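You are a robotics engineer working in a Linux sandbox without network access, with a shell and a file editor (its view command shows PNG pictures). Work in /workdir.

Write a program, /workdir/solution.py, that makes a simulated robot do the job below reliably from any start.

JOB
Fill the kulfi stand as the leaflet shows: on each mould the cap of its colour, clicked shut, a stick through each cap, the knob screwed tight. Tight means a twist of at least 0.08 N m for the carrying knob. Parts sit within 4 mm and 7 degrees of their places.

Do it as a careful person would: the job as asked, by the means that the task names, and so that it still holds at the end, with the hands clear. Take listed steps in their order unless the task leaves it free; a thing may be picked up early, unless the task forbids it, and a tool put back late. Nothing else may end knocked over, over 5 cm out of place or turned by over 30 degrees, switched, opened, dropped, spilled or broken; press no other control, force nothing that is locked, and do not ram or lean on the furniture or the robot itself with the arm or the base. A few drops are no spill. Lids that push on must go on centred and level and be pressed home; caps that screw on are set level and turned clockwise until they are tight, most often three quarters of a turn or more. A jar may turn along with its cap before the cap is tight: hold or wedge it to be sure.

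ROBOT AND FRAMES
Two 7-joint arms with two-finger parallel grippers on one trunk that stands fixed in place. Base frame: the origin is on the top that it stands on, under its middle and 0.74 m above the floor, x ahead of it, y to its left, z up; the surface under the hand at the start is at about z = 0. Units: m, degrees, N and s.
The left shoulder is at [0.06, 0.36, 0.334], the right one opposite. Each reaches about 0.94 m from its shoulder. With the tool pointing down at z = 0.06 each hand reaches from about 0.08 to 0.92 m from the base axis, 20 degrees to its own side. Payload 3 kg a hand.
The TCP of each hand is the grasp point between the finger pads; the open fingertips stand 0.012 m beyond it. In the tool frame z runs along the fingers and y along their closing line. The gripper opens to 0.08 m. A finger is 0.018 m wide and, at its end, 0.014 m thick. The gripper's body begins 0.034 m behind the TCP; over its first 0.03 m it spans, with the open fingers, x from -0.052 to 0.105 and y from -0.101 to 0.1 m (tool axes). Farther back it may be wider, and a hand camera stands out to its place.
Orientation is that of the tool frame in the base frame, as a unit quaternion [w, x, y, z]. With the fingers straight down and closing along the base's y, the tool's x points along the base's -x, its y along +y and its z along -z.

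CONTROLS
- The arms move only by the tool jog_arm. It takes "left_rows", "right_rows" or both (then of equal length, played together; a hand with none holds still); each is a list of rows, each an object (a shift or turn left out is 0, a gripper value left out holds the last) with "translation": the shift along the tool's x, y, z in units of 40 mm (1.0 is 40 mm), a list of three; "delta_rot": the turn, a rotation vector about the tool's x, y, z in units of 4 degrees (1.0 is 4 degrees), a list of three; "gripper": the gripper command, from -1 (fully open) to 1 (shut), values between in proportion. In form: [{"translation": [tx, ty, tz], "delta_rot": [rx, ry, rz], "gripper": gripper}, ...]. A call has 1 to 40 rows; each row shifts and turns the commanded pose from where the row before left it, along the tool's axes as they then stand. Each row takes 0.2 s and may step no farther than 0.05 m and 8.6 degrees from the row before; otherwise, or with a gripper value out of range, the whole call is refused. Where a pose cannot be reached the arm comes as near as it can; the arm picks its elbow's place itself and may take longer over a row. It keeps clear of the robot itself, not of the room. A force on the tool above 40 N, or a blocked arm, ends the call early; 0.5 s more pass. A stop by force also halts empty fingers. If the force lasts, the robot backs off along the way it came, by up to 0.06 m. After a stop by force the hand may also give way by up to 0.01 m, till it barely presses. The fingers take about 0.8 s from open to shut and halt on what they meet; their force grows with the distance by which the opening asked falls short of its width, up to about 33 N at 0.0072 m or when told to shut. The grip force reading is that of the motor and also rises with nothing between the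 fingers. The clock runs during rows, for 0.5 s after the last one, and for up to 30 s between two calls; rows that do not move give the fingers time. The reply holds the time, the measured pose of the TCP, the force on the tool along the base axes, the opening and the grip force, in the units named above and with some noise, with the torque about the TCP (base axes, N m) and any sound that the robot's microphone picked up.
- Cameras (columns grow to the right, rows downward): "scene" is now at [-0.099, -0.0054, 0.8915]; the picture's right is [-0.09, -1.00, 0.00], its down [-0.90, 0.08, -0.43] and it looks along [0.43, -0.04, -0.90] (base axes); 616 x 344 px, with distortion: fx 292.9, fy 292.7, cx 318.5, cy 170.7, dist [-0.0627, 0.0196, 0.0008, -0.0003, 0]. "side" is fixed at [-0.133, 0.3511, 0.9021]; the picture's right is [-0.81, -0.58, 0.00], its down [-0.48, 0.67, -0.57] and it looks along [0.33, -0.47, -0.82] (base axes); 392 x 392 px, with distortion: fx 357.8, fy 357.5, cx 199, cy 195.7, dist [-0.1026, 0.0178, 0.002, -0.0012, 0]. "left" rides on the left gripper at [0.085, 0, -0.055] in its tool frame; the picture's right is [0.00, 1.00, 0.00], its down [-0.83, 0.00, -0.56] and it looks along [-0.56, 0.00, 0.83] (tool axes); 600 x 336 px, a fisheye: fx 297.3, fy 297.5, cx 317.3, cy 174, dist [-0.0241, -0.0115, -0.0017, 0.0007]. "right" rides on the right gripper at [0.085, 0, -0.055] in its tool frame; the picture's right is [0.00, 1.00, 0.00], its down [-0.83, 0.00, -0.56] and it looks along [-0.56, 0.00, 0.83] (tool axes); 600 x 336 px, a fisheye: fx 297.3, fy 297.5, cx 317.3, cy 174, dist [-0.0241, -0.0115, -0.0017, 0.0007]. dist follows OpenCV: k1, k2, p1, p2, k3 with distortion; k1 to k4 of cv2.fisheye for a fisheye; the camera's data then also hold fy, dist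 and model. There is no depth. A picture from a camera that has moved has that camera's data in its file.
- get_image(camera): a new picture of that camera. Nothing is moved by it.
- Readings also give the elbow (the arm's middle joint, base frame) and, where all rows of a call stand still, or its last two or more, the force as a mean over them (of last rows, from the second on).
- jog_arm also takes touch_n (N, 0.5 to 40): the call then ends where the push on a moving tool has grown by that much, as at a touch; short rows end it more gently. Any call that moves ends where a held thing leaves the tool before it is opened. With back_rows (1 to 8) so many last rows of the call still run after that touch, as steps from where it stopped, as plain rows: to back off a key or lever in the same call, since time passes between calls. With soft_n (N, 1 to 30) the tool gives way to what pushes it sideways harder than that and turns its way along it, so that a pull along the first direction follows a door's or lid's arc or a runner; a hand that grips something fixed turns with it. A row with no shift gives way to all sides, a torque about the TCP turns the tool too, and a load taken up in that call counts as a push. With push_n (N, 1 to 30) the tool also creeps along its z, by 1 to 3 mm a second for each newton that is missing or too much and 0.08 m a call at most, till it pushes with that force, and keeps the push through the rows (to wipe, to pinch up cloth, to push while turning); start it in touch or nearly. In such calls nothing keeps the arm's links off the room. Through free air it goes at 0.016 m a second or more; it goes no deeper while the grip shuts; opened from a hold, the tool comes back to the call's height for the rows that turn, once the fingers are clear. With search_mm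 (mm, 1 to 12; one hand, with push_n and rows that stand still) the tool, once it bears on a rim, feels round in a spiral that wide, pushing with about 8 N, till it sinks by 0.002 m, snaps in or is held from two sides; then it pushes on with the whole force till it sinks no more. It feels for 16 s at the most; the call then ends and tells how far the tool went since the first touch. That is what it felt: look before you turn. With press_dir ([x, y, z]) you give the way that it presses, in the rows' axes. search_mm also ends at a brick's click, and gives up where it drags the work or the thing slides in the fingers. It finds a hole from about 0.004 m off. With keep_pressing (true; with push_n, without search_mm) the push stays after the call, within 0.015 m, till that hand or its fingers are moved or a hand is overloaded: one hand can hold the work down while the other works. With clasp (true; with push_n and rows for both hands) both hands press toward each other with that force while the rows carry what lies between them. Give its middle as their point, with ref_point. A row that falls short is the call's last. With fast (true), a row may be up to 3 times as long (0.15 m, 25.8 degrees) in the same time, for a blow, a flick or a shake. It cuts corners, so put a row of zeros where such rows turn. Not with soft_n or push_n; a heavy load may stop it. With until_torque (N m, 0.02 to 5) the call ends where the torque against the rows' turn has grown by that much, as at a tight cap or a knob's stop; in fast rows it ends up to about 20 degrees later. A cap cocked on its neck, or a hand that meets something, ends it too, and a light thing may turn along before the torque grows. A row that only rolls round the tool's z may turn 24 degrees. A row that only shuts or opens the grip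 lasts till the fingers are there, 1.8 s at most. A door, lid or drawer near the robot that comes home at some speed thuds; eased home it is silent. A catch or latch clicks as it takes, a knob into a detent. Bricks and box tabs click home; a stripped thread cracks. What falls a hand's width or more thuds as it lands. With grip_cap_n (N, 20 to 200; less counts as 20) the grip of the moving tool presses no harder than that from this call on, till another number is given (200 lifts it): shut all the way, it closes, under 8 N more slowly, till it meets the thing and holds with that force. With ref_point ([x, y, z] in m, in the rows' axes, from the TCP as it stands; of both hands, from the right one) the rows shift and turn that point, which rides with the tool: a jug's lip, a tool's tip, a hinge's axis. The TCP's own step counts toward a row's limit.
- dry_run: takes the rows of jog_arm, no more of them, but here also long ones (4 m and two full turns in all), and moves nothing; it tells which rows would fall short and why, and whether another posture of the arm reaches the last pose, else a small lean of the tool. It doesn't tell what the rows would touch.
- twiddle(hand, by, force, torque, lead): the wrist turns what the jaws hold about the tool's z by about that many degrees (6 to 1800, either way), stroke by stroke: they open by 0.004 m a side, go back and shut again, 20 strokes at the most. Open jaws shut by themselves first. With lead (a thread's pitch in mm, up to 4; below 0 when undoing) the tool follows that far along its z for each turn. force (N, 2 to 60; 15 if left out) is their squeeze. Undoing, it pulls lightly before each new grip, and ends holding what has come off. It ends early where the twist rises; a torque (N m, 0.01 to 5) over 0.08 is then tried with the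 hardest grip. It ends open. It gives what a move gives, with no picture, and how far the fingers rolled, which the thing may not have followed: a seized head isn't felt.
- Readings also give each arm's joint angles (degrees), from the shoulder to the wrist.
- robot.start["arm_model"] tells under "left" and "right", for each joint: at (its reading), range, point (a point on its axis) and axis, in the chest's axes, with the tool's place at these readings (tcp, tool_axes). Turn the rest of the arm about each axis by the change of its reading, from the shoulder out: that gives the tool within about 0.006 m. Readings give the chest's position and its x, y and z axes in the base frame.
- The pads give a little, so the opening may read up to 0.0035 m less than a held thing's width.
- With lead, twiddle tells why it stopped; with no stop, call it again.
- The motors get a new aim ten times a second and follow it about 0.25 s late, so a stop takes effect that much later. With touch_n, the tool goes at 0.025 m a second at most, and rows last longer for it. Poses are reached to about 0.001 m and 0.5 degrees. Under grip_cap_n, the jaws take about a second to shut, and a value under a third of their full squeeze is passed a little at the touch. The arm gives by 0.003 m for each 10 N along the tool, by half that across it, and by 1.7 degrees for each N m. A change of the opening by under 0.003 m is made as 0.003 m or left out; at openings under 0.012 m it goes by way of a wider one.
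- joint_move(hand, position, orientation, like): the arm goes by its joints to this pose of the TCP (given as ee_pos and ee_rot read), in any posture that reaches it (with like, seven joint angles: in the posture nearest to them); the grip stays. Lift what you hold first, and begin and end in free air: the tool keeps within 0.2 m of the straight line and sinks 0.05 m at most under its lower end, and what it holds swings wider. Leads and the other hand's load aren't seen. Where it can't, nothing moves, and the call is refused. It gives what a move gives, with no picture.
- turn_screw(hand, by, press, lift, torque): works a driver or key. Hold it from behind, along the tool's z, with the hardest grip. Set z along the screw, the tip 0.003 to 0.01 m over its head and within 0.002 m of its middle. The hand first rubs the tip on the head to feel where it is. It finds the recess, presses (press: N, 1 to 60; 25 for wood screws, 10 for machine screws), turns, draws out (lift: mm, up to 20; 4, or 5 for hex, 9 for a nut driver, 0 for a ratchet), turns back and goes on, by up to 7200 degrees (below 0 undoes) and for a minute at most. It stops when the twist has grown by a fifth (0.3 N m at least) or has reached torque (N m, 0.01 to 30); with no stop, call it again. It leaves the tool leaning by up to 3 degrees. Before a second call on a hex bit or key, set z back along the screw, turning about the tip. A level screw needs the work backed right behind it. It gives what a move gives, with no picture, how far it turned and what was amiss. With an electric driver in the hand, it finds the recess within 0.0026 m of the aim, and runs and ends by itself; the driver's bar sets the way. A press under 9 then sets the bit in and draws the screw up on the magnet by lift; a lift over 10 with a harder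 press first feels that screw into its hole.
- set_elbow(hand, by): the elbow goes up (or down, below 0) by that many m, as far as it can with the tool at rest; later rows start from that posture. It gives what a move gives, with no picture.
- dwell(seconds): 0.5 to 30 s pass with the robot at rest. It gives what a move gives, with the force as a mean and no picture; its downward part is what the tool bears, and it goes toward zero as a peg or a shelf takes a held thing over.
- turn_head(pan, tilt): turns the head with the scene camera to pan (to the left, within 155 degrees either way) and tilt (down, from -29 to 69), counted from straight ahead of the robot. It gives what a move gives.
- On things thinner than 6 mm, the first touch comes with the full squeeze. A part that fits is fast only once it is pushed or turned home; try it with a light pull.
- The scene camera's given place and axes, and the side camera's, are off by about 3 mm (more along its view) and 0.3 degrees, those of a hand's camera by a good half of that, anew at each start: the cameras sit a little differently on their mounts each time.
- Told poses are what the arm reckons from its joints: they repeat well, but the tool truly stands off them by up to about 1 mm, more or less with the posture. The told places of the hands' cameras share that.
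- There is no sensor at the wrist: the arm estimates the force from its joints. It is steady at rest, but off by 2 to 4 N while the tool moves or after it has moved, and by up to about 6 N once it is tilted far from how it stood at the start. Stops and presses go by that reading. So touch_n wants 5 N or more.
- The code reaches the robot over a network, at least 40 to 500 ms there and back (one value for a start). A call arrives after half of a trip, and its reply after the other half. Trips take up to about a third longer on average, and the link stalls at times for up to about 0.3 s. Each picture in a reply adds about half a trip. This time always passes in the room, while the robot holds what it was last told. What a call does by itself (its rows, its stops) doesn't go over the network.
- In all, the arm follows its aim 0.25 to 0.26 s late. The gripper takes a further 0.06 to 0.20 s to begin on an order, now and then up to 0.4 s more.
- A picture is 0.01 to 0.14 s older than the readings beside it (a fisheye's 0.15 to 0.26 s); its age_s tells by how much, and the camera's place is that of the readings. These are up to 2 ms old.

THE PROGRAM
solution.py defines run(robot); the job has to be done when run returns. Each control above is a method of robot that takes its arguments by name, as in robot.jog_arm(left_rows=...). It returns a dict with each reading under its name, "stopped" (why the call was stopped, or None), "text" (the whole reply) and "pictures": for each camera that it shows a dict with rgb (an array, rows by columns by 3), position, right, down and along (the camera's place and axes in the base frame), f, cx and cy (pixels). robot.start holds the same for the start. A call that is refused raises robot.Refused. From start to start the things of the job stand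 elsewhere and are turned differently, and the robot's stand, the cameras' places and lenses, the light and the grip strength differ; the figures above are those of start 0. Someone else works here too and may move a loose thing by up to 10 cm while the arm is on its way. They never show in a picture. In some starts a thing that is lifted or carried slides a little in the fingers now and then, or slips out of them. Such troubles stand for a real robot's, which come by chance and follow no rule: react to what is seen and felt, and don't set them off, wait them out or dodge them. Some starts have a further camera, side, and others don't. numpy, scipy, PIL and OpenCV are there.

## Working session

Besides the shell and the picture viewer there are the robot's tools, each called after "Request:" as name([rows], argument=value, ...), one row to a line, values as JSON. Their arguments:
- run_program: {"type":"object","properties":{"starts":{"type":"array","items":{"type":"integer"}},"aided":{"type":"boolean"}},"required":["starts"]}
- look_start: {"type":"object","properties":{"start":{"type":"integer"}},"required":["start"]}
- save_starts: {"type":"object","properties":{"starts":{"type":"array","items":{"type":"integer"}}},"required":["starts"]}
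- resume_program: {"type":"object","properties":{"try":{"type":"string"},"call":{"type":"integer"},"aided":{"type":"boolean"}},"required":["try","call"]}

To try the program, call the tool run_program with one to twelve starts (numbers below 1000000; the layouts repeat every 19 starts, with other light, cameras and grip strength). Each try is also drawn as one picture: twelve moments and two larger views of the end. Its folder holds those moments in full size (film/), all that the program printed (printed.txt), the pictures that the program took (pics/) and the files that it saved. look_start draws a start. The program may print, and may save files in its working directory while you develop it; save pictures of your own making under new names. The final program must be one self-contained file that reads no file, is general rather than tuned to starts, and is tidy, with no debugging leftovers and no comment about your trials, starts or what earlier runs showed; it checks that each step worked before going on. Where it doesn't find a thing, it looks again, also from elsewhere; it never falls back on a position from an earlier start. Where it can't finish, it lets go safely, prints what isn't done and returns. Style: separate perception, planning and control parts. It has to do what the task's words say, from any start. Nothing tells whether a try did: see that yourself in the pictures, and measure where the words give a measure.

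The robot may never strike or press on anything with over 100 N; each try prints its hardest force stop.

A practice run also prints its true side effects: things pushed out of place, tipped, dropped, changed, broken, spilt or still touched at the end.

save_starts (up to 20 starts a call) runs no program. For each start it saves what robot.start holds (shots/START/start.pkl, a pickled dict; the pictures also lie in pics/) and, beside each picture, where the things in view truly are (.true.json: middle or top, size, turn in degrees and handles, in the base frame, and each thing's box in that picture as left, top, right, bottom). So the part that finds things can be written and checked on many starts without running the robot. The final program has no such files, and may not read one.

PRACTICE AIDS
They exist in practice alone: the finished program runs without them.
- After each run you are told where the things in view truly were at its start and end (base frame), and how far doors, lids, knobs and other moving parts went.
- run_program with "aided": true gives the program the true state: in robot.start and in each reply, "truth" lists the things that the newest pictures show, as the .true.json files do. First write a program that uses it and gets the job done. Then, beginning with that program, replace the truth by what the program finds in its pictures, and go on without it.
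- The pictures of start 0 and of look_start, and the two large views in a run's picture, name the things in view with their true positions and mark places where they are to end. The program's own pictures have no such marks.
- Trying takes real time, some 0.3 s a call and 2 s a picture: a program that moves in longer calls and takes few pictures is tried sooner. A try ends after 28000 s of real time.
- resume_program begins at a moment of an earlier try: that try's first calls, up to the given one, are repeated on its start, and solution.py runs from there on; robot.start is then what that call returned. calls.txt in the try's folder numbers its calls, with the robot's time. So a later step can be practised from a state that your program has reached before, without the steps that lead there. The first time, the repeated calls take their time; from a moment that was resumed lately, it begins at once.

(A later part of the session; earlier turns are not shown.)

```bash
cd /workdir; cat src/f_job.py
```

```text
# ======================================================================================
# The job
# ======================================================================================

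SURVEY_PLACES = np.array([[0.39, 0.07, 0.35], [0.29, 0.21, 0.35], [0.39, 0.33, 0.35]])  # of the left hand
SURVEY_SHIFTS = np.array([[0.0, 0.0, 0.0], [-0.04, 0.05, -0.03], [0.03, -0.04, 0.03]])
TIGHT = 0.15  # N m
ATTEMPTS = 6


class Job:
    """Takes the parts to the stand one by one, with one hand at a time."""

    def __init__(self, robot):
        readings = dict(robot.start)
        self.hands = {side: Hand(robot, side, readings) for side in HANDS}
        for side, hand in self.hands.items():
            hand.other = self.hands[OTHER[side]]
            hand.arm = hand.arm.among(hand.other.arm.capsules(PARKED))
        self.arms = {side: hand.arm for side, hand in self.hands.items()}
        self.hand = self.hands["right"]
        self.scene = Scene()
        self.surveys = 0
        self.step = None
        self.tried = []  # the steps, hands and pitches that were tried
        self.sounds = {step: [] for step in STEPS}  # what was heard during each step
        self.faults = dict.fromkeys(STEPS, "not reached")  # the steps that are not done, and why

    def space(self, without=None):
        scene = self.scene
        return Space(scene.assembly() + scene.loose_bodies(without) + scene.empty_holders, scene.trays, scene.leaflet)

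    # ---- looking about

    def get_ready(self):
        for hand in self.hands.values():
            hand.rise(0.34)
            hand.go(np.r_[min(hand.pose[0], 0.42), hand.pose[1:]])
            mount, support = find_mount(hand.look())
            if support > 0.4:
                hand.mount = mount
        self.use("left")

    def use(self, side):
        """Goes on with that hand; the other one is parked, unless it offers a part."""
        self.hand = self.hands[side]
        if not self.hand.other.held:
            self.hand.other.travel(PARKED, self.space())

    def survey(self):
        """Looks over the whole table with both hands, each time from other places."""
        places, views = SURVEY_PLACES + SURVEY_SHIFTS[self.surveys % len(SURVEY_SHIFTS)], []
        self.surveys += 1
        for side in sorted(HANDS, key=lambda side: side != self.hand.side):
            self.use(side)
            for place in places[::-1] if views else places:
                posture = plan_view(self.hand.arm, place * [1, 1 if side == "left" else -1, 1], self.space())
                if posture is not None:
                    self.hand.travel(posture, self.space())
                    views.append(self.hand.look())
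        self.scene.take_survey(views)

    # ---- taking, carrying and setting down

    def plan_for(self, part, aim, body=None, to_offer=False):
        """The best plan for taking a part to the aim, from where it is or else from where that body is."""
        def bias(hand, pitch):
            return 0.8 * (hand != self.hand.side) + 0.7 * self.tried.count((self.step, hand, pitch)) ** 2

        taken = Part(part.kind, part.colour, body) if body else part
        return plan_pick(self.arms, self.space(part), taken, aim, bias, to_offer)

    def approach(self, plan):
        """Brings the plan's hand high over the plan's pose."""
        self.tried.append((self.step, plan.hand, plan.pose[4]))
        self.use(plan.hand)
        self.hand.travel(plan.posture, self.space())
        self.hand.way_out = way_up(plan.pose, plan.sidestep, HOVER_HEIGHT)
        self.hand.go(self.hand.way_out[-1])

    def come_close(self, plan):
        """Goes on down to close over the plan's pose."""
        for corner in way_up(plan.pose, plan.sidestep, HOVER_HEIGHT)[-2:0:-1] + [lifted(plan.pose, CLOSE_OVER)]:
            self.hand.go(corner)

    def sight(self, part, plan, views):
        """Adds a view of a part to the views, and sets the plan's pose to where the part is now."""
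        bearing = part.body.bearing
        views.append(self.hand.look())
        if not self.scene.track_part(views, part):
            raise Trouble(f"the {part.colour} {part.kind.name} is not where it was")
        turn = wrap(part.body.bearing - bearing)
        yaw = plan.pose[3] + (turn if part.fallen and abs(turn) < 25 else 0.0)
        plan.pose = lifted(grasp_poses(part.body, plan.height, [yaw], plan.pose[4], self.scene.trays)[0], plan.shallow)

    def grasp(self, part, plan):
        """Comes down on a part, looking twice on the way, and shuts the jaws on it."""
        self.approach(plan)
        hand, views = self.hand, []
        hand.grip(part.kind.opening)
        hand.go(lookout(plan, part.body.at(part.kind.rim[0]) if part.standing else plan.pose[:3]))
        self.sight(part, plan, views)
        self.come_close(plan)
        self.sight(part, plan, views)
        if hand.move(plan.pose, touch_n=GUARD) and hand.pose[2] > plan.pose[2] + 0.002:
            raise Trouble(f"the fingers met something beside the {part.colour} {part.kind.name}")
        if part.ring is not None:
            hand.move(righting(part, plan.pose[None])[0][0], touch_n=GUARD)
        self.scene.take_up(part)
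        hand.seize(part, plan.height)

    def pick(self, part, plan):
        """Takes a loose part and lifts it clear of all else."""
        self.grasp(part, plan)
        if part.ring is not None:
            self.hand.go(righting(part, plan.pose[None])[1][0], step=0.004)
        self.hand.leave(carry_height(part.kind))
        self.hand.check_grip()

    def carry(self, aims):
        """Takes the lifted part over the aim that is best to reach; gives that aim."""
        hand, kind, space, options = self.hand, self.hand.held.kind, self.space(), []
        arm = hand.arm.without_margin()
        for aim in aims:
            ends, costs = aim.poses(kind, hand.held.body, space)
            if len(ends):
                goals, costs = plan_carries(arm, hand.posture[None], hand.pose[None], ends, costs, space)
                options.append((costs[0], goals[0], aim))
        cost, goal, aim = min(options, key=lambda option: option[0], default=(np.inf, None, None))
        if not np.isfinite(cost):
            raise Trouble(f"there is no way to carry the {kind.name}")
        hand.go(at_height(goal, hand.pose[2]), turn=goal[3] - hand.pose[3])
        hand.check_grip()
        return aim

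    def set_down(self, aims):
        """Sets the lifted part down at one of the aims."""
        hand, aim = self.hand, self.carry(aims)
        with suppress(Trouble):
            hand.look_at_held()
        hand.check_grip()
        rest = pose_for(hand.held.body, aim.foot, hand.pose[3], aim.tilt)
        hand.go(lifted(rest, CLOSE_OVER + 0.01))
        hand.feel_down(rest)
        body = hand.held_body() if aim.tilt else upright(hand.held.kind.shape, aim.foot, aim.foot[2])
        self.scene.loose.append(replace(hand.held, body=body))
        hand.release()
        hand.leave()

    def lay_back(self, plan):
        """Lays the held part back where that plan took it."""
        self.approach(plan)
        self.come_close(plan)
        self.hand.feel_down(plan.pose)
        self.hand.release()

    def hand_over(self, aim):
        """Holds the part upright between the arms, where the other hand takes it from above."""
        giver, part = self.hand, self.hand.held
        meeting = plan_handover(self.arms, giver.side, part, aim, self.space())
        if meeting is None:
            raise Trouble(f"there is no way to hand the {part.kind.name} over")
        giver.travel(meeting[0], self.space())
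        giver.check_grip()
        self.grasp(replace(part, body=giver.held_body()), meeting[1])
        giver.release()
        self.hand.leave()
        giver.go(backed_off(giver.pose))
        giver.travel(PARKED, self.space())
        self.hand.go(at_height(self.hand.pose, carry_height(part.kind)))
        self.hand.check_grip()

    def take(self, part, aim):
        """Gets a part upright into a hand, a fallen one by way of the other hand; tells whether there was a way."""
        fallen = part.fallen
        plan = self.plan_for(part, aim, to_offer=fallen)
        if plan is None and fallen and part.kind is STICKS:
            part.body = Body(STICK, part.body.at(STICK.height), -part.body.axis)
            plan = self.plan_for(part, aim, to_offer=True)
        if plan is None:
            return False
        self.pick(part, plan)
        try:
            if fallen:
                self.hand_over(aim)
        except Trouble:
            if self.hands[plan.hand].is_gripping():
                self.hand.leave()
                self.lay_back(plan)
            raise
        return True

    def shift(self, part, suits, as_it_lies=False):
        """Stands or lays a part at a free place that suits; tells whether there was a way."""
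        for place in self.scene.free_places(part.kind, part):
            aim = aim_at_rest(place, as_it_lies and part.body)
            plan = suits(place) and self.plan_for(part, aim)
            if plan:
                self.pick(part, plan)
                self.set_down([aim])
                return True
        return False

    def make_way(self, part, aim):
        """For a part that can't be taken to its aim: stands it where it can, or gets it or a neighbour into the open."""
        def distance(point):
            return np.linalg.norm((point - part.body.middle)[:2])

        def in_the_open(place):
            sticks = self.scene.candidates(STICKS, None)
            return distance(place) > 0.05 and all(np.linalg.norm(stick.body.foot - place) > 0.17 for stick in sticks)

        neighbours = [other for other in self.scene.loose
                      if other is not part and other.kind is not STICKS and distance(other.body.foot) < 0.13]
        if not (self.shift(part, lambda place: self.plan_for(part, aim, upright(part.kind.shape, place, place[2])))
                or part.fallen and part.kind is not STICKS and self.shift(part, in_the_open, as_it_lies=True)
                or any(self.shift(other, lambda place: distance(place) > 0.15)
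                       for other in sorted(neighbours, key=lambda other: distance(other.body.foot)))):
            raise Trouble(f"there is no way to take the {part.colour} {part.kind.name}")

    def fetch(self, kind, colour):
        """Brings a part over its home on the stand."""
        if not self.scene.candidates(kind, colour):
            raise Trouble(f"the {kind.name} is not to be seen")
        aim = aim_at_home(kind, colour, self.scene)
        for _ in range(4):
            for part in self.scene.candidates(kind, colour):
                if self.take(part, aim):
                    self.carry([aim])
                    return
            self.make_way(part, aim)
        raise Trouble(f"the {kind.name} is hemmed in")

    # ---- fitting

    def check_stand(self, view, held=()):
        if not self.scene.track_stand(view, held):
            raise Trouble("the stand is not where it was")

    def line_up(self, colour):
        """Brings the held part's foot close over its place on the stand; gives the pose that has it home."""
        hand, kind = self.hand, self.hand.held.kind
        for attempt in range(5):
            view, body = hand.look_at_held()
            self.check_stand(view, [body])
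            foot, receiver = self.scene.home(kind, colour).foot, self.scene.receiver(kind, colour)
            if receiver and attempt:
                found, support = self.scene.locate(view, receiver, [body])
                if support >= LEAST_SUPPORT:
                    foot[:2] = found.foot[:2]
            home = pose_for(hand.held.body, foot, hand.pose[3])
            if self.space().hand_gap(home[None], kind.opening)[0] < 0.0:
                raise Trouble(f"the {kind.name} has slid so far that the hand has no room at the stand")
            hand.go(lifted(home, waiting_height(kind) - kind.seat))
            if attempt and np.linalg.norm((foot - body.foot)[:2]) < 0.0015:
                break
        return home

    def lower(self, home):
        """Lowers the held part to its home, feeling round where it catches on a rim; tells whether it got there."""
        hand, kind = self.hand, self.hand.held.kind
        for level in (*kind.ledges, kind.seat):
            if hand.held_body().foot[2] < level - 0.003 or not hand.feel_down(lifted(home, level - kind.seat)):
                continue
            hand.check_grip()
            foot = hand.held_body().foot
            if foot[2] > kind.seat + kind.short and abs(foot[2] - level) < 0.004:
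                hand.press(8, 2, search_mm=3)
                hand.check_grip()
                foot = hand.held_body().foot
                home = np.r_[hand.pose[:2], home[2:]]
            if foot[2] <= kind.seat + kind.short or foot[2] > level - 0.003:
                return foot[2] <= kind.seat + kind.short
        return False

    def put_on(self, kind, colour):
        """Brings a part to the stand and lets go of it in its place."""
        self.fetch(kind, colour)
        hand = self.hand
        for _ in range(3):
            home = self.line_up(colour)
            if self.lower(home) or kind is not STICKS and hand.look_at_held()[1].foot[2] <= kind.seat + kind.short:
                foot = hand.held_body().foot
                hand.release()
                self.scene.fitted.append((kind, colour))
                return foot
            hand.rise(home[2] + waiting_height(kind) - kind.seat)
        raise Trouble(f"the {kind.name} did not go into its place")

    def check_home(self, kind, colour, short=0.0):
        """Looks whether a part is in its home, or at most that far short of it; notes and tells that."""
        view, scene = self.hand.look(), self.scene
        least = LEAST_AT_HOME if (kind, colour) in scene.fitted else SURELY_AT_HOME
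        scene.fitted = [step for step in scene.fitted if step != (kind, colour)]
        self.check_stand(view)
        if scene.evidence_at_home(view, kind, colour, short) >= least:
            scene.fitted.append((kind, colour))
        return (kind, colour) in scene.fitted

    def finds_at_home(self, kind, colour):
        """Brings an empty hand over a part's home; tells whether the part is in it."""
        plan = self.plan_for(Part(kind, colour, self.scene.home(kind, colour)), aim_at_home(kind, colour, self.scene))
        if plan is None:
            raise Trouble(f"there is no way to the {kind.name}")
        self.approach(plan)
        self.hand.grip(kind.opening)
        return self.check_home(kind, colour, kind.short)

    def fingertips_onto(self, point, opening):
        """Sets the fingertips on a level top at the point; gives how much higher than that they meet it."""
        top = np.r_[point + FINGERTIP * UP, self.hand.pose[3], 0.0]
        self.hand.go(lifted(top, 0.01))
        self.hand.grip(opening)
        if not self.hand.feel_down(top):
            raise Trouble("the fingertips met nothing")
        return self.hand.pose[2] - top[2]

    def click_shut(self, foot):
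        for _ in range(2):
            self.fingertips_onto(np.r_[foot[:2], CAPS.seat + CAPS.rim[0]], 0.023)
            self.hand.press(30, 2.4)
            if any("snap" in sound for sound in self.hand.sounds):
                return
        raise Trouble("the cap did not click")

    def screw_tight(self, foot):
        self.hand.go([*foot + KNOBS.grasp * UP, self.hand.pose[3], 0.0])
        if not any(self.hand.screw(900, TIGHT) for _ in range(5)):
            raise Trouble("the knob did not come tight")
        if self.fingertips_onto(np.r_[self.hand.pose[:2], KNOBS.seat + KNOB.height], 0.012) > 0.005:
            raise Trouble("the knob has jammed before it was down")

    def take_step(self, kind, colour):
        """Puts a part on, unless it was set on before or has fallen into its home, and makes it fast."""
        if self.scene.stand is None:
            raise Trouble("the stand is not to be seen")
        if ((kind, colour) in self.scene.fitted or self.scene.lacks(kind, colour)) and self.finds_at_home(kind, colour):
            foot = self.scene.home(kind, colour).foot
        else:
            foot = self.put_on(kind, colour)
        if kind is CAPS:
            self.click_shut(foot)
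        if kind is KNOBS:
            self.screw_tight(foot)
        self.hand.leave()
        if not self.check_home(kind, colour):
            raise Trouble(f"the {kind.name} is not to be seen on the stand")

    # ---- the whole

    def let_go(self):
        """Ends with the hands empty and clear; what is held is stood at a free place, or else lowered till it rests."""
        if self.hand.is_gripping():
            with suppress(Trouble):
                self.hand.leave(carry_height(self.hand.held.kind))
                self.use(self.hand.side)
                self.set_down([aim_at_rest(place) for place in self.scene.free_places(self.hand.held.kind)])
        for hand in (self.hand, self.hand.other):
            if hand.is_gripping():
                with suppress(Trouble):
                    hand.move(at_height(hand.pose, TRAY_FLOOR + FINGERTIP), touch_n=GUARD)
            if hand.held:
                hand.release()
            hand.leave()

    def attempt(self, kind, colour):
        """Takes a step; after a trouble it lets go and looks about anew."""
        self.step = kind, colour
        for hand in self.hands.values():
            hand.sounds = self.sounds[kind, colour]
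        try:
            self.take_step(kind, colour)
            del self.faults[kind, colour]
        except Trouble as trouble:
            print(f"{colour} {kind.name}: {trouble}; looking again")
            self.faults[kind, colour] = str(trouble)
            for remedy in (self.let_go, self.survey):
                with suppress(Trouble):
                    remedy()

    def do(self):
        """Takes the leaflet's steps kind by kind; one that fails comes again after the others of its kind."""
        self.get_ready()
        self.survey()
        for kind in KINDS:
            for colour in ATTEMPTS * [colour for step_kind, colour in STEPS if step_kind is kind]:
                if (BELOW.get(kind), colour) in self.faults:
                    self.faults[kind, colour] = f"its {BELOW[kind].name} is not done"
                elif (kind, colour) in self.faults:
                    self.attempt(kind, colour)
        self.hand.travel(PARKED, self.space())


def run(robot):
    job = Job(robot)
    try:
        job.do()
    except Trouble as trouble:
        print(f"Stopped: {trouble}")
    for (kind, colour), fault in job.faults.items():
        print(f"Not done: {colour} {kind.name} ({fault})")
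```

```bash
cd /workdir; cat src/e_control.py; cat dev/harness.py; cat dev/e13.py; cat dev/e14.py; cat dev/cfg.py
```

```text
# ======================================================================================
# Control: one hand's moves, grip and pictures
# ======================================================================================

FULL_OPENING = 0.08
GUARD = 7.0  # N: the push at which a careful move ends


class Trouble(Exception):
    """A step did not work out."""


class Refusal(Trouble):
    """The robot did not accept a call."""


class Hand:
    """Drives one arm and keeps its latest readings."""

    def __init__(self, robot, side, readings):
        self.robot, self.side, self.readings = robot, side, readings
        self.arm = Arm(robot.start["arm_model"][side], np.array(robot.start["chest position"]))
        self.other = None
        self.mount = CAMERA_MOUNT
        self.held = None       # the part between the fingers, with its body in the tool's axes
        self.width = 0.0       # what the jaws should read on that part
        self.way_out = []      # the corners of the way up from a grasp, while the hand is on it
        self.commanded = None  # the TCP and axes that the arm was last told, where they are known
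        self.sounds = []

    def call(self, control, **arguments):
        try:
            reply = getattr(self.robot, control)(**arguments)
        except self.robot.Refused as refusal:
            raise Refusal(f"{control} was refused: {refusal}") from refusal
        self.readings.update(reply)
        if reply.get("heard"):
            self.sounds.append(str(reply["heard"]))
        return reply

    def reading(self, name):
        return np.array(self.readings[f"{self.side}_{name}"], float)

    @property
    def axes(self):
        return Rotation.from_quat(np.roll(self.reading("ee_rot"), -1)).as_matrix()

    @property
    def pose(self):
        return pose_of(self.reading("ee_pos"), self.axes)

    @property
    def posture(self):
        return self.reading("joint angles")

    @property
    def opening(self):
        return float(self.reading("gripper_width"))

    def jog(self, rows, **options):
        return self.call("jog_arm", **{f"{self.side}_rows": rows}, **options)

    def play(self, poses, **options):
        """Jogs through the poses; tells whether something stopped it."""
        position, axes = self.commanded or (self.pose[:3], self.axes)
        rows = []
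        for pose, next_axes in zip(poses, tool_axes(poses)):
            turn = Rotation.from_matrix(axes.T @ next_axes).as_rotvec(degrees=True)
            rows.append({"translation": ((pose[:3] - position) @ axes / 0.04).tolist(),
                         "delta_rot": (turn / 4).tolist()})
            position, axes = pose[:3], next_axes
        reply = self.jog(rows, **options)
        self.commanded = None if reply["stopped"] or "out of reach" in reply["text"] else (position, axes)
        return bool(reply["stopped"])

    def move(self, goal, step=0.035, turn=0.0, **options):
        """Moves to the pose, turning the way that is nearest to turn; tells whether something stopped it."""
        for _ in range(2):
            start, goal = self.pose, np.array(goal, float)
            goal[3] = start[3] + turn + wrap(goal[3] - start[3] - turn)
            goal[4] = start[4] + wrap(goal[4] - start[4])
            span = goal - start
            count = int(max(1.15 * np.linalg.norm(span[:3]) / step, np.linalg.norm(span[3:]) / 7.0)) + 1
            for poses in np.array_split(self.arm.way(start, goal, count), count // 41 + 1):
                if self.play(poses, **options):
                    return True
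            miss = np.linalg.norm(self.pose[:3] - goal[:3])
            if miss < 0.002 and abs(wrap(self.pose[3] - goal[3])) < 1.5:
                return False
            self.commanded, turn = None, 0.0
        if miss > 0.004 or abs(wrap(self.pose[3] - goal[3])) > 3:
            raise Trouble(f"the {self.side} hand fell short of its aim")
        return False

    def go(self, goal, **options):
        """A move through free air; one that goes down among the things is slow, and a touch ends it."""
        if goal[2] < min(self.pose[2], HOVER_HEIGHT) - 0.01:
            options["touch_n"] = GUARD
        if self.move(goal, **options):
            raise Trouble(f"the {self.side} hand was stopped: {self.readings['stopped']}")

    def rise(self, height):
        if self.pose[2] < height - 0.002:
            self.go(at_height(self.pose, height))

    def leave(self, height=None):
        """Goes up the way that it came, to the height or else to where it hovered."""
        for corner in self.way_out[:-1]:
            if corner[2] > self.pose[2] - 0.01:
                self.go(corner)
        hover, self.way_out = max([HOVER_HEIGHT] + [corner[2] for corner in self.way_out]), []
        self.rise(height or hover)

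    def feel_down(self, pose, slowly_from=0.008):
        """Sinks to a little below the pose, ending at a touch; tells whether there was one."""
        if self.pose[2] > pose[2] + slowly_from + 0.002 and self.move(lifted(pose, slowly_from), touch_n=GUARD):
            return True
        goal = lifted(pose, -0.007)
        rows = int(np.clip((self.pose[2] - goal[2]) / 0.0018, 2, 40))
        return self.play(self.arm.way(self.pose, goal, rows), touch_n=GUARD) or self.pose[2] > goal[2] + 0.002

    def travel(self, posture, space):
        """Takes the posture, by the joints and high above the work."""
        if np.abs(self.posture - posture).max() < 3:
            return
        if self.pose[2] < TRAVEL_HEIGHT - 0.02:
            self.rise(HOVER_HEIGHT)
            self.go(self.arm.at_ease(at_height(self.pose, TRAVEL_HEIGHT)))
        arm = self.arm.among(self.other.arm.capsules(self.other.posture), self.held and self.held.body)
        for variant in range(8):
            hops = plan_travel(arm, self.posture, posture, space, variant)
            if hops:
                with suppress(Refusal):
                    return self.hop(np.array(hops))
        raise Trouble(f"no free way for the {self.side} arm")

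    def hop(self, postures):
        _, _, positions, axes = self.arm.frames(postures)
        self.commanded = None
        for like, position, quaternion in zip(postures, positions, Rotation.from_matrix(axes).as_quat()):
            if self.call("joint_move", hand=self.side, position=position.tolist(),
                         orientation=np.roll(quaternion, 1).tolist(), like=like.tolist())["stopped"]:
                raise Trouble(f"the {self.side} arm was stopped on its way")
        self.commanded = positions[-1], axes[-1]

    def press(self, force, seconds, **options):
        """Presses straight down with that force."""
        self.jog([{}] * round(seconds / 0.2), push_n=force, press_dir=(-UP @ self.axes).tolist(), **options)
        self.commanded = None

    def screw(self, angle, torque):
        """Turns what lies between the jaws down a fine thread; tells whether it has come tight."""
        reply = self.call("twiddle", hand=self.side, by=angle, force=20, torque=torque, lead=1.0)
        self.commanded = None
        return "torque asked" in (reply["stopped"] or "")

    def grip(self, opening):
        self.jog([{"gripper": float(np.clip(1 - 2 * opening / FULL_OPENING, -1, 1))}])

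    def seize(self, part, height):
        """Shuts the jaws on a part at that height along it."""
        self.grip(0.0)
        self.held = Part(part.kind, part.colour, in_tool(part.body, self.pose))
        self.width = part.kind.shape.width_at(height)
        self.check_grip()

    def release(self):
        self.grip(self.held.kind.opening)
        self.held = None

    def is_gripping(self):
        return self.held is not None and abs(self.opening - self.width) < 0.003

    def check_grip(self):
        if not self.is_gripping():
            raise Trouble(f"the {self.held.kind.name} is not between the fingers")

    def held_body(self):
        return self.held.body.moved((self.axes, self.pose[:3]))

    def look_at_held(self):
        """Sees how the part sits between the fingers; gives the view and the part's body."""
        view = self.look()
        self.check_grip()
        body = track_held(view, self.held.body.moved((view.tool, view.tcp)))
        if body is None:
            raise Trouble(f"the held {self.held.kind.name} can't be made out")
        self.held.body = body.moved((view.tool.T, -view.tool.T @ view.tcp))
        return view, body

    def look(self):
        """A picture of the hand's camera, taken at rest."""
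        self.call("dwell", seconds=0.5)
        picture = self.call("get_image", camera=self.side)["pictures"][self.side]
        return View(picture, self.reading("ee_pos"), self.opening, self.mount)


# ---- development harness ----
import pickle, sys, traceback
np.set_printoptions(precision=4, suppress=True, linewidth=220)
LOG=[]; TAG=['']; TRACE=open('trace.txt','w',buffering=1); NCALL=[0]; TRUTH={}; JOB=[None]
def T_(s): TRACE.write(s+'\n')
_look=Hand.look; _call=Hand.call
def look(self):
    v=_look(self); p=dict(self.readings['pictures'][self.side]); p['cam']=self.side; p['mount']=self.mount
    f=sys._getframe(1); p['tag']=TAG[0]+' '+f.f_code.co_name+'<'+f.f_back.f_code.co_name
    p['read']={k:x for k,x in self.readings.items() if k not in('pictures','arm_model','text')}; LOG.append(p); v.index=len(LOG)-1
    j=JOB[0]
    if j: 
        import copy
        sc=j.scene; B=lambda b:(b.foot.copy(),b.axis.copy())
        p['scene']=dict(stand=None if sc.stand is None else (sc.stand.centre.copy(),sc.stand.angle),loose=[(q.kind.name,q.colour,*B(q.body)) for q in sc.loose],fitted=[(k.name,c) for k,c in sc.fitted],held=None if not self.held else (self.held.kind.name,self.held.colour,*B(self.held.body)))
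    T_(f'   picture {len(LOG)-1} {p["tag"]}')
    for t in self.readings.get('truth',[]):
        if 'stick' in t['name']:
            if t['tilt']>4: T_(f"      truth: stick {t['centre']} tilt {t['tilt']}")
            continue
        o=TRUTH.get(t['name']); TRUTH[t['name']]=t
        if o and (np.abs(np.array(o['centre'])-t['centre']).max()>0.0015 or abs(o['tilt']-t['tilt'])>1): T_(f"      truth: {t['name']} {o['centre']} -> {t['centre']} tilt {t['tilt']} yaw {t['yaw']}")
    return v
def call(self,control,**a):
    try: r=_call(self,control,**a)
    except Trouble as t:
        T_(f'REFUSED {control} {t}'); raise
    NCALL[0]+=1
    if control not in('dwell','get_image') or r.get('heard'):
        extra=[l[:230] for l in r['text'].split('\n') if not l.startswith(('left_','right_','time_s','chest','head','left joints','right joints'))]
        opt={k:(len(x) if k.endswith('rows') else x) for k,x in a.items() if k not in('hand','position','orientation','like','press_dir')}
        dq=np.abs(self.posture-a['like']).max().round(1) if 'like' in a else ''
        T_(f"{NCALL[0]} t{r.get('time_s')} {self.side[0]} {control[:3]} {' '.join(f'{k[-6:]}={x}' for k,x in opt.items())} {self.pose[:3].round(4)} {self.pose[3:].round(1)} F{self.reading('ft_force')} w{self.opening} q{self.posture.round().astype(int).tolist()} {dq} {extra or ''}".replace(', ',','))
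    return r
Hand.look=look; Hand.call=call
_fit=fit_bodies
def fit_bodies(view,bodies,spread,reach,others=(),pivot=None,frame=np.eye(3)):
    m,s=_fit(view,bodies,spread,reach,others,pivot,frame); b=bodies[0].moved(m); f=sys._getframe(1)
    if f.f_back.f_code.co_name!='settle': T_(f"      fit {f.f_back.f_code.co_name if f.f_code.co_name=='refit' else f.f_code.co_name} n{len(bodies)} r{reach} support {s:.2f} foot {b.foot.round(4)} moved {((b.foot-bodies[0].foot)@frame*1000).round(1)} turn {(Rotation.from_matrix(m[0]).as_rotvec(degrees=True)@frame).round(1)}")
    return m,s
_step=Job.take_step
def take_step(self,kind,colour):
    TAG[0]=colour+'-'+kind.name; T_('== '+TAG[0]); return _step(self,kind,colour)
Job.take_step=take_step
_init=Job.__init__
def init(self,robot): _init(self,robot); JOB[0]=self
Job.__init__=init
_ts=Scene.take_survey
def ts(self,views):
    _ts(self,views); T_(f'   survey: {self.stand} '+' '.join(f'{p.colour}-{p.kind.name}{p.body.foot[:2].round(3)}'+(f'T{p.body.tilt:.0f}B{p.body.bearing:.0f}' if p.fallen or p.ring is not None else '') for p in self.loose))
Scene.take_survey=ts
_ti=Trouble.__init__
def ti(self,*a): T_('!! '+str(a[0])); Exception.__init__(self,*a)
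Trouble.__init__=ti
_play=Hand.play
def play(self,poses,**o):
    known=self.commanded is not None; st=_play(self,poses,**o)
    if not st: ERR.append((known,*(self.pose-poses[-1])))
    return st
ERR=[]; Hand.play=play
import time as _t; T0=_t.time()
def savelog(): pickle.dump(LOG,open('log.pkl','wb')); np.save('err.npy',np.array(ERR)); T_(f'real {_t.time()-T0:.0f} cpu {_t.process_time():.0f}')
_run=run
def run(robot):
    try:
        _run(robot)
        tr=robot.get_image(camera='scene').get('truth')
        if tr: pickle.dump(tr,open('end_truth.pkl','wb'))
    finally: savelog()

_lah=Hand.look_at_held
def look_at_held(self):
    old=self.held.body; r=_lah(self); new=self.held.body; k=self.held.kind
    d=(new.at(k.grasp)-old.at(k.grasp))*1000; a=np.degrees(np.arccos(min(1,new.axis@old.axis)))
    T_(f"      held {'SLID ' if np.linalg.norm(d)>2.8 or a>3 else ''}{k.name} by {d.round(1)} turn {a:.1f} foot in tool {(new.foot*1000).round(1)}")
    return r
Hand.look_at_held=look_at_held

_do=Job.do
def drop(job,rng,kind,colour,low):
    TAG[0]='drop-'+colour+'-'+kind.name; T_('== '+TAG[0]); job.step=None
    try:
        cands=[q for q in job.scene.candidates(kind,colour) if q.standing]
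        if not cands: return
        part=cands[rng.integers(len(cands))]
        plan=job.plan_for(part,aim_at_home(kind,colour,job.scene))
        if not plan: return
        job.grasp(part,plan); h=job.hand; p=h.pose
        if low:
            h.go(lifted(p,0.045)); p=h.pose; p[4]+=rng.uniform(25,40); p[3]+=rng.uniform(-20,20)
            if kind is KNOBS: p[2]-=0.03
        else:
            h.leave(carry_height(kind)); p=h.pose; p[:2]+=rng.uniform(0.1,0.5)*(job.scene.stand.place(colour)-p[:2])
        try: h.go(p)
        except Trouble: pass
        T_(f'DROP {TAG[0]} from {h.pose.round(3)}')
        h.release(); h.way_out=[]; h.rise(0.3)
    except Trouble as t:
        with suppress(Trouble): job.let_go()
def do(job):
    global KINDS
    job.get_ready(); job.survey()
    rng=np.random.default_rng(int(abs(job.scene.stand.centre[1])*1e4+job.hands['left'].mount[0]*1e7))
    cs=list(rng.permutation(COLOURS))
    for i,(kind,low) in enumerate(DROPS): drop(job,rng,kind,'black' if kind is KNOBS else cs[i%5],low)
    TAG[0]='fallen'; job.survey()
    if ONLY:
        for kind in ONLY:
            for colour in 3*[c for k,c in STEPS if k is kind and job.scene.lacks(k,c)][:1 if kind is STICKS else 5]:
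                if kind is STICKS: job.scene.loose.sort(key=lambda q:not q.fallen)
                if (kind,colour) in job.faults: job.attempt(kind,colour)
        job.faults={}
    else:
        job.get_ready=lambda:0; sv=job.survey; job.survey=lambda:setattr(job,'survey',sv); _do(job)
if DROPS: Job.do=do


import os
START=int(os.getcwd().split('start')[-1])
NAMES=dict(yellow='mango',green='pista',pink='rose',white='malai',purple='jamun')
def do(job):
    job.get_ready(); job.survey(); rng=np.random.default_rng(START)
    for colour in COLOURS:
        TAG[0]='drop-'+colour; T_('== '+TAG[0]); job.step=(MOULDS,colour)
        try:
            job.fetch(MOULDS,colour); h=job.hand; mode=rng.choice(['over','over','aside','low'])
            p=h.pose
            if mode=='over': p[:2]+=rng.normal(0,0.003,2)
            if mode=='aside': p[:2]+=rng.uniform(0.008,0.05)*heading(rng.uniform(0,360))
            if mode=='low': p[:2]+=rng.normal(0,0.002,2); p[2]-=rng.uniform(0.03,0.11)
            h.go(p); foot=h.held_body().foot; h.release(); h.way_out=[]; h.rise(0.24); h.look()
            t=TRUTH[NAMES[colour]+' mould']; c=np.array(t['centre']); st=job.scene.stand
            d=[np.linalg.norm(c[:2]-st.place(k)) for k in COLOURS]
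            print('DROP',START,colour,mode,'off',((foot[:2]-st.place(colour))*1000).round(),'z',foot[2].round(3),'-> z',c[2],'tilt',t['tilt'],'ring',COLOURS[int(np.argmin(d))],round(min(d)*1000),'from post',round(np.linalg.norm(c[:2]-st.centre)*1000),'pic',len(LOG)-1)
            if d[COLOURS.index(colour)]<0.004 and t['tilt']<4: job.scene.fitted.append((MOULDS,colour))
            else:
                keep=job.scene.loose; ts=job.scene.take_survey; job.scene.take_survey=lambda v:0; job.survey(); job.scene.take_survey=ts
        except Trouble as t:
            with suppress(Trouble): job.let_go()
    job.faults={}
Job.do=do

import os
START=int(os.getcwd().split('start')[-1])
DROPS={100:[(KNOBS,1)],101:[(KNOBS,1),(CAPS,1)],102:[(KNOBS,1)],103:[(KNOBS,1),(CAPS,1)],105:[(KNOBS,0)],106:[(CAPS,0),(KNOBS,1)],108:[(MOULDS,1),(KNOBS,0)],109:[(CAPS,0),(KNOBS,0)]}.get(START,[]); ONLY=None
```

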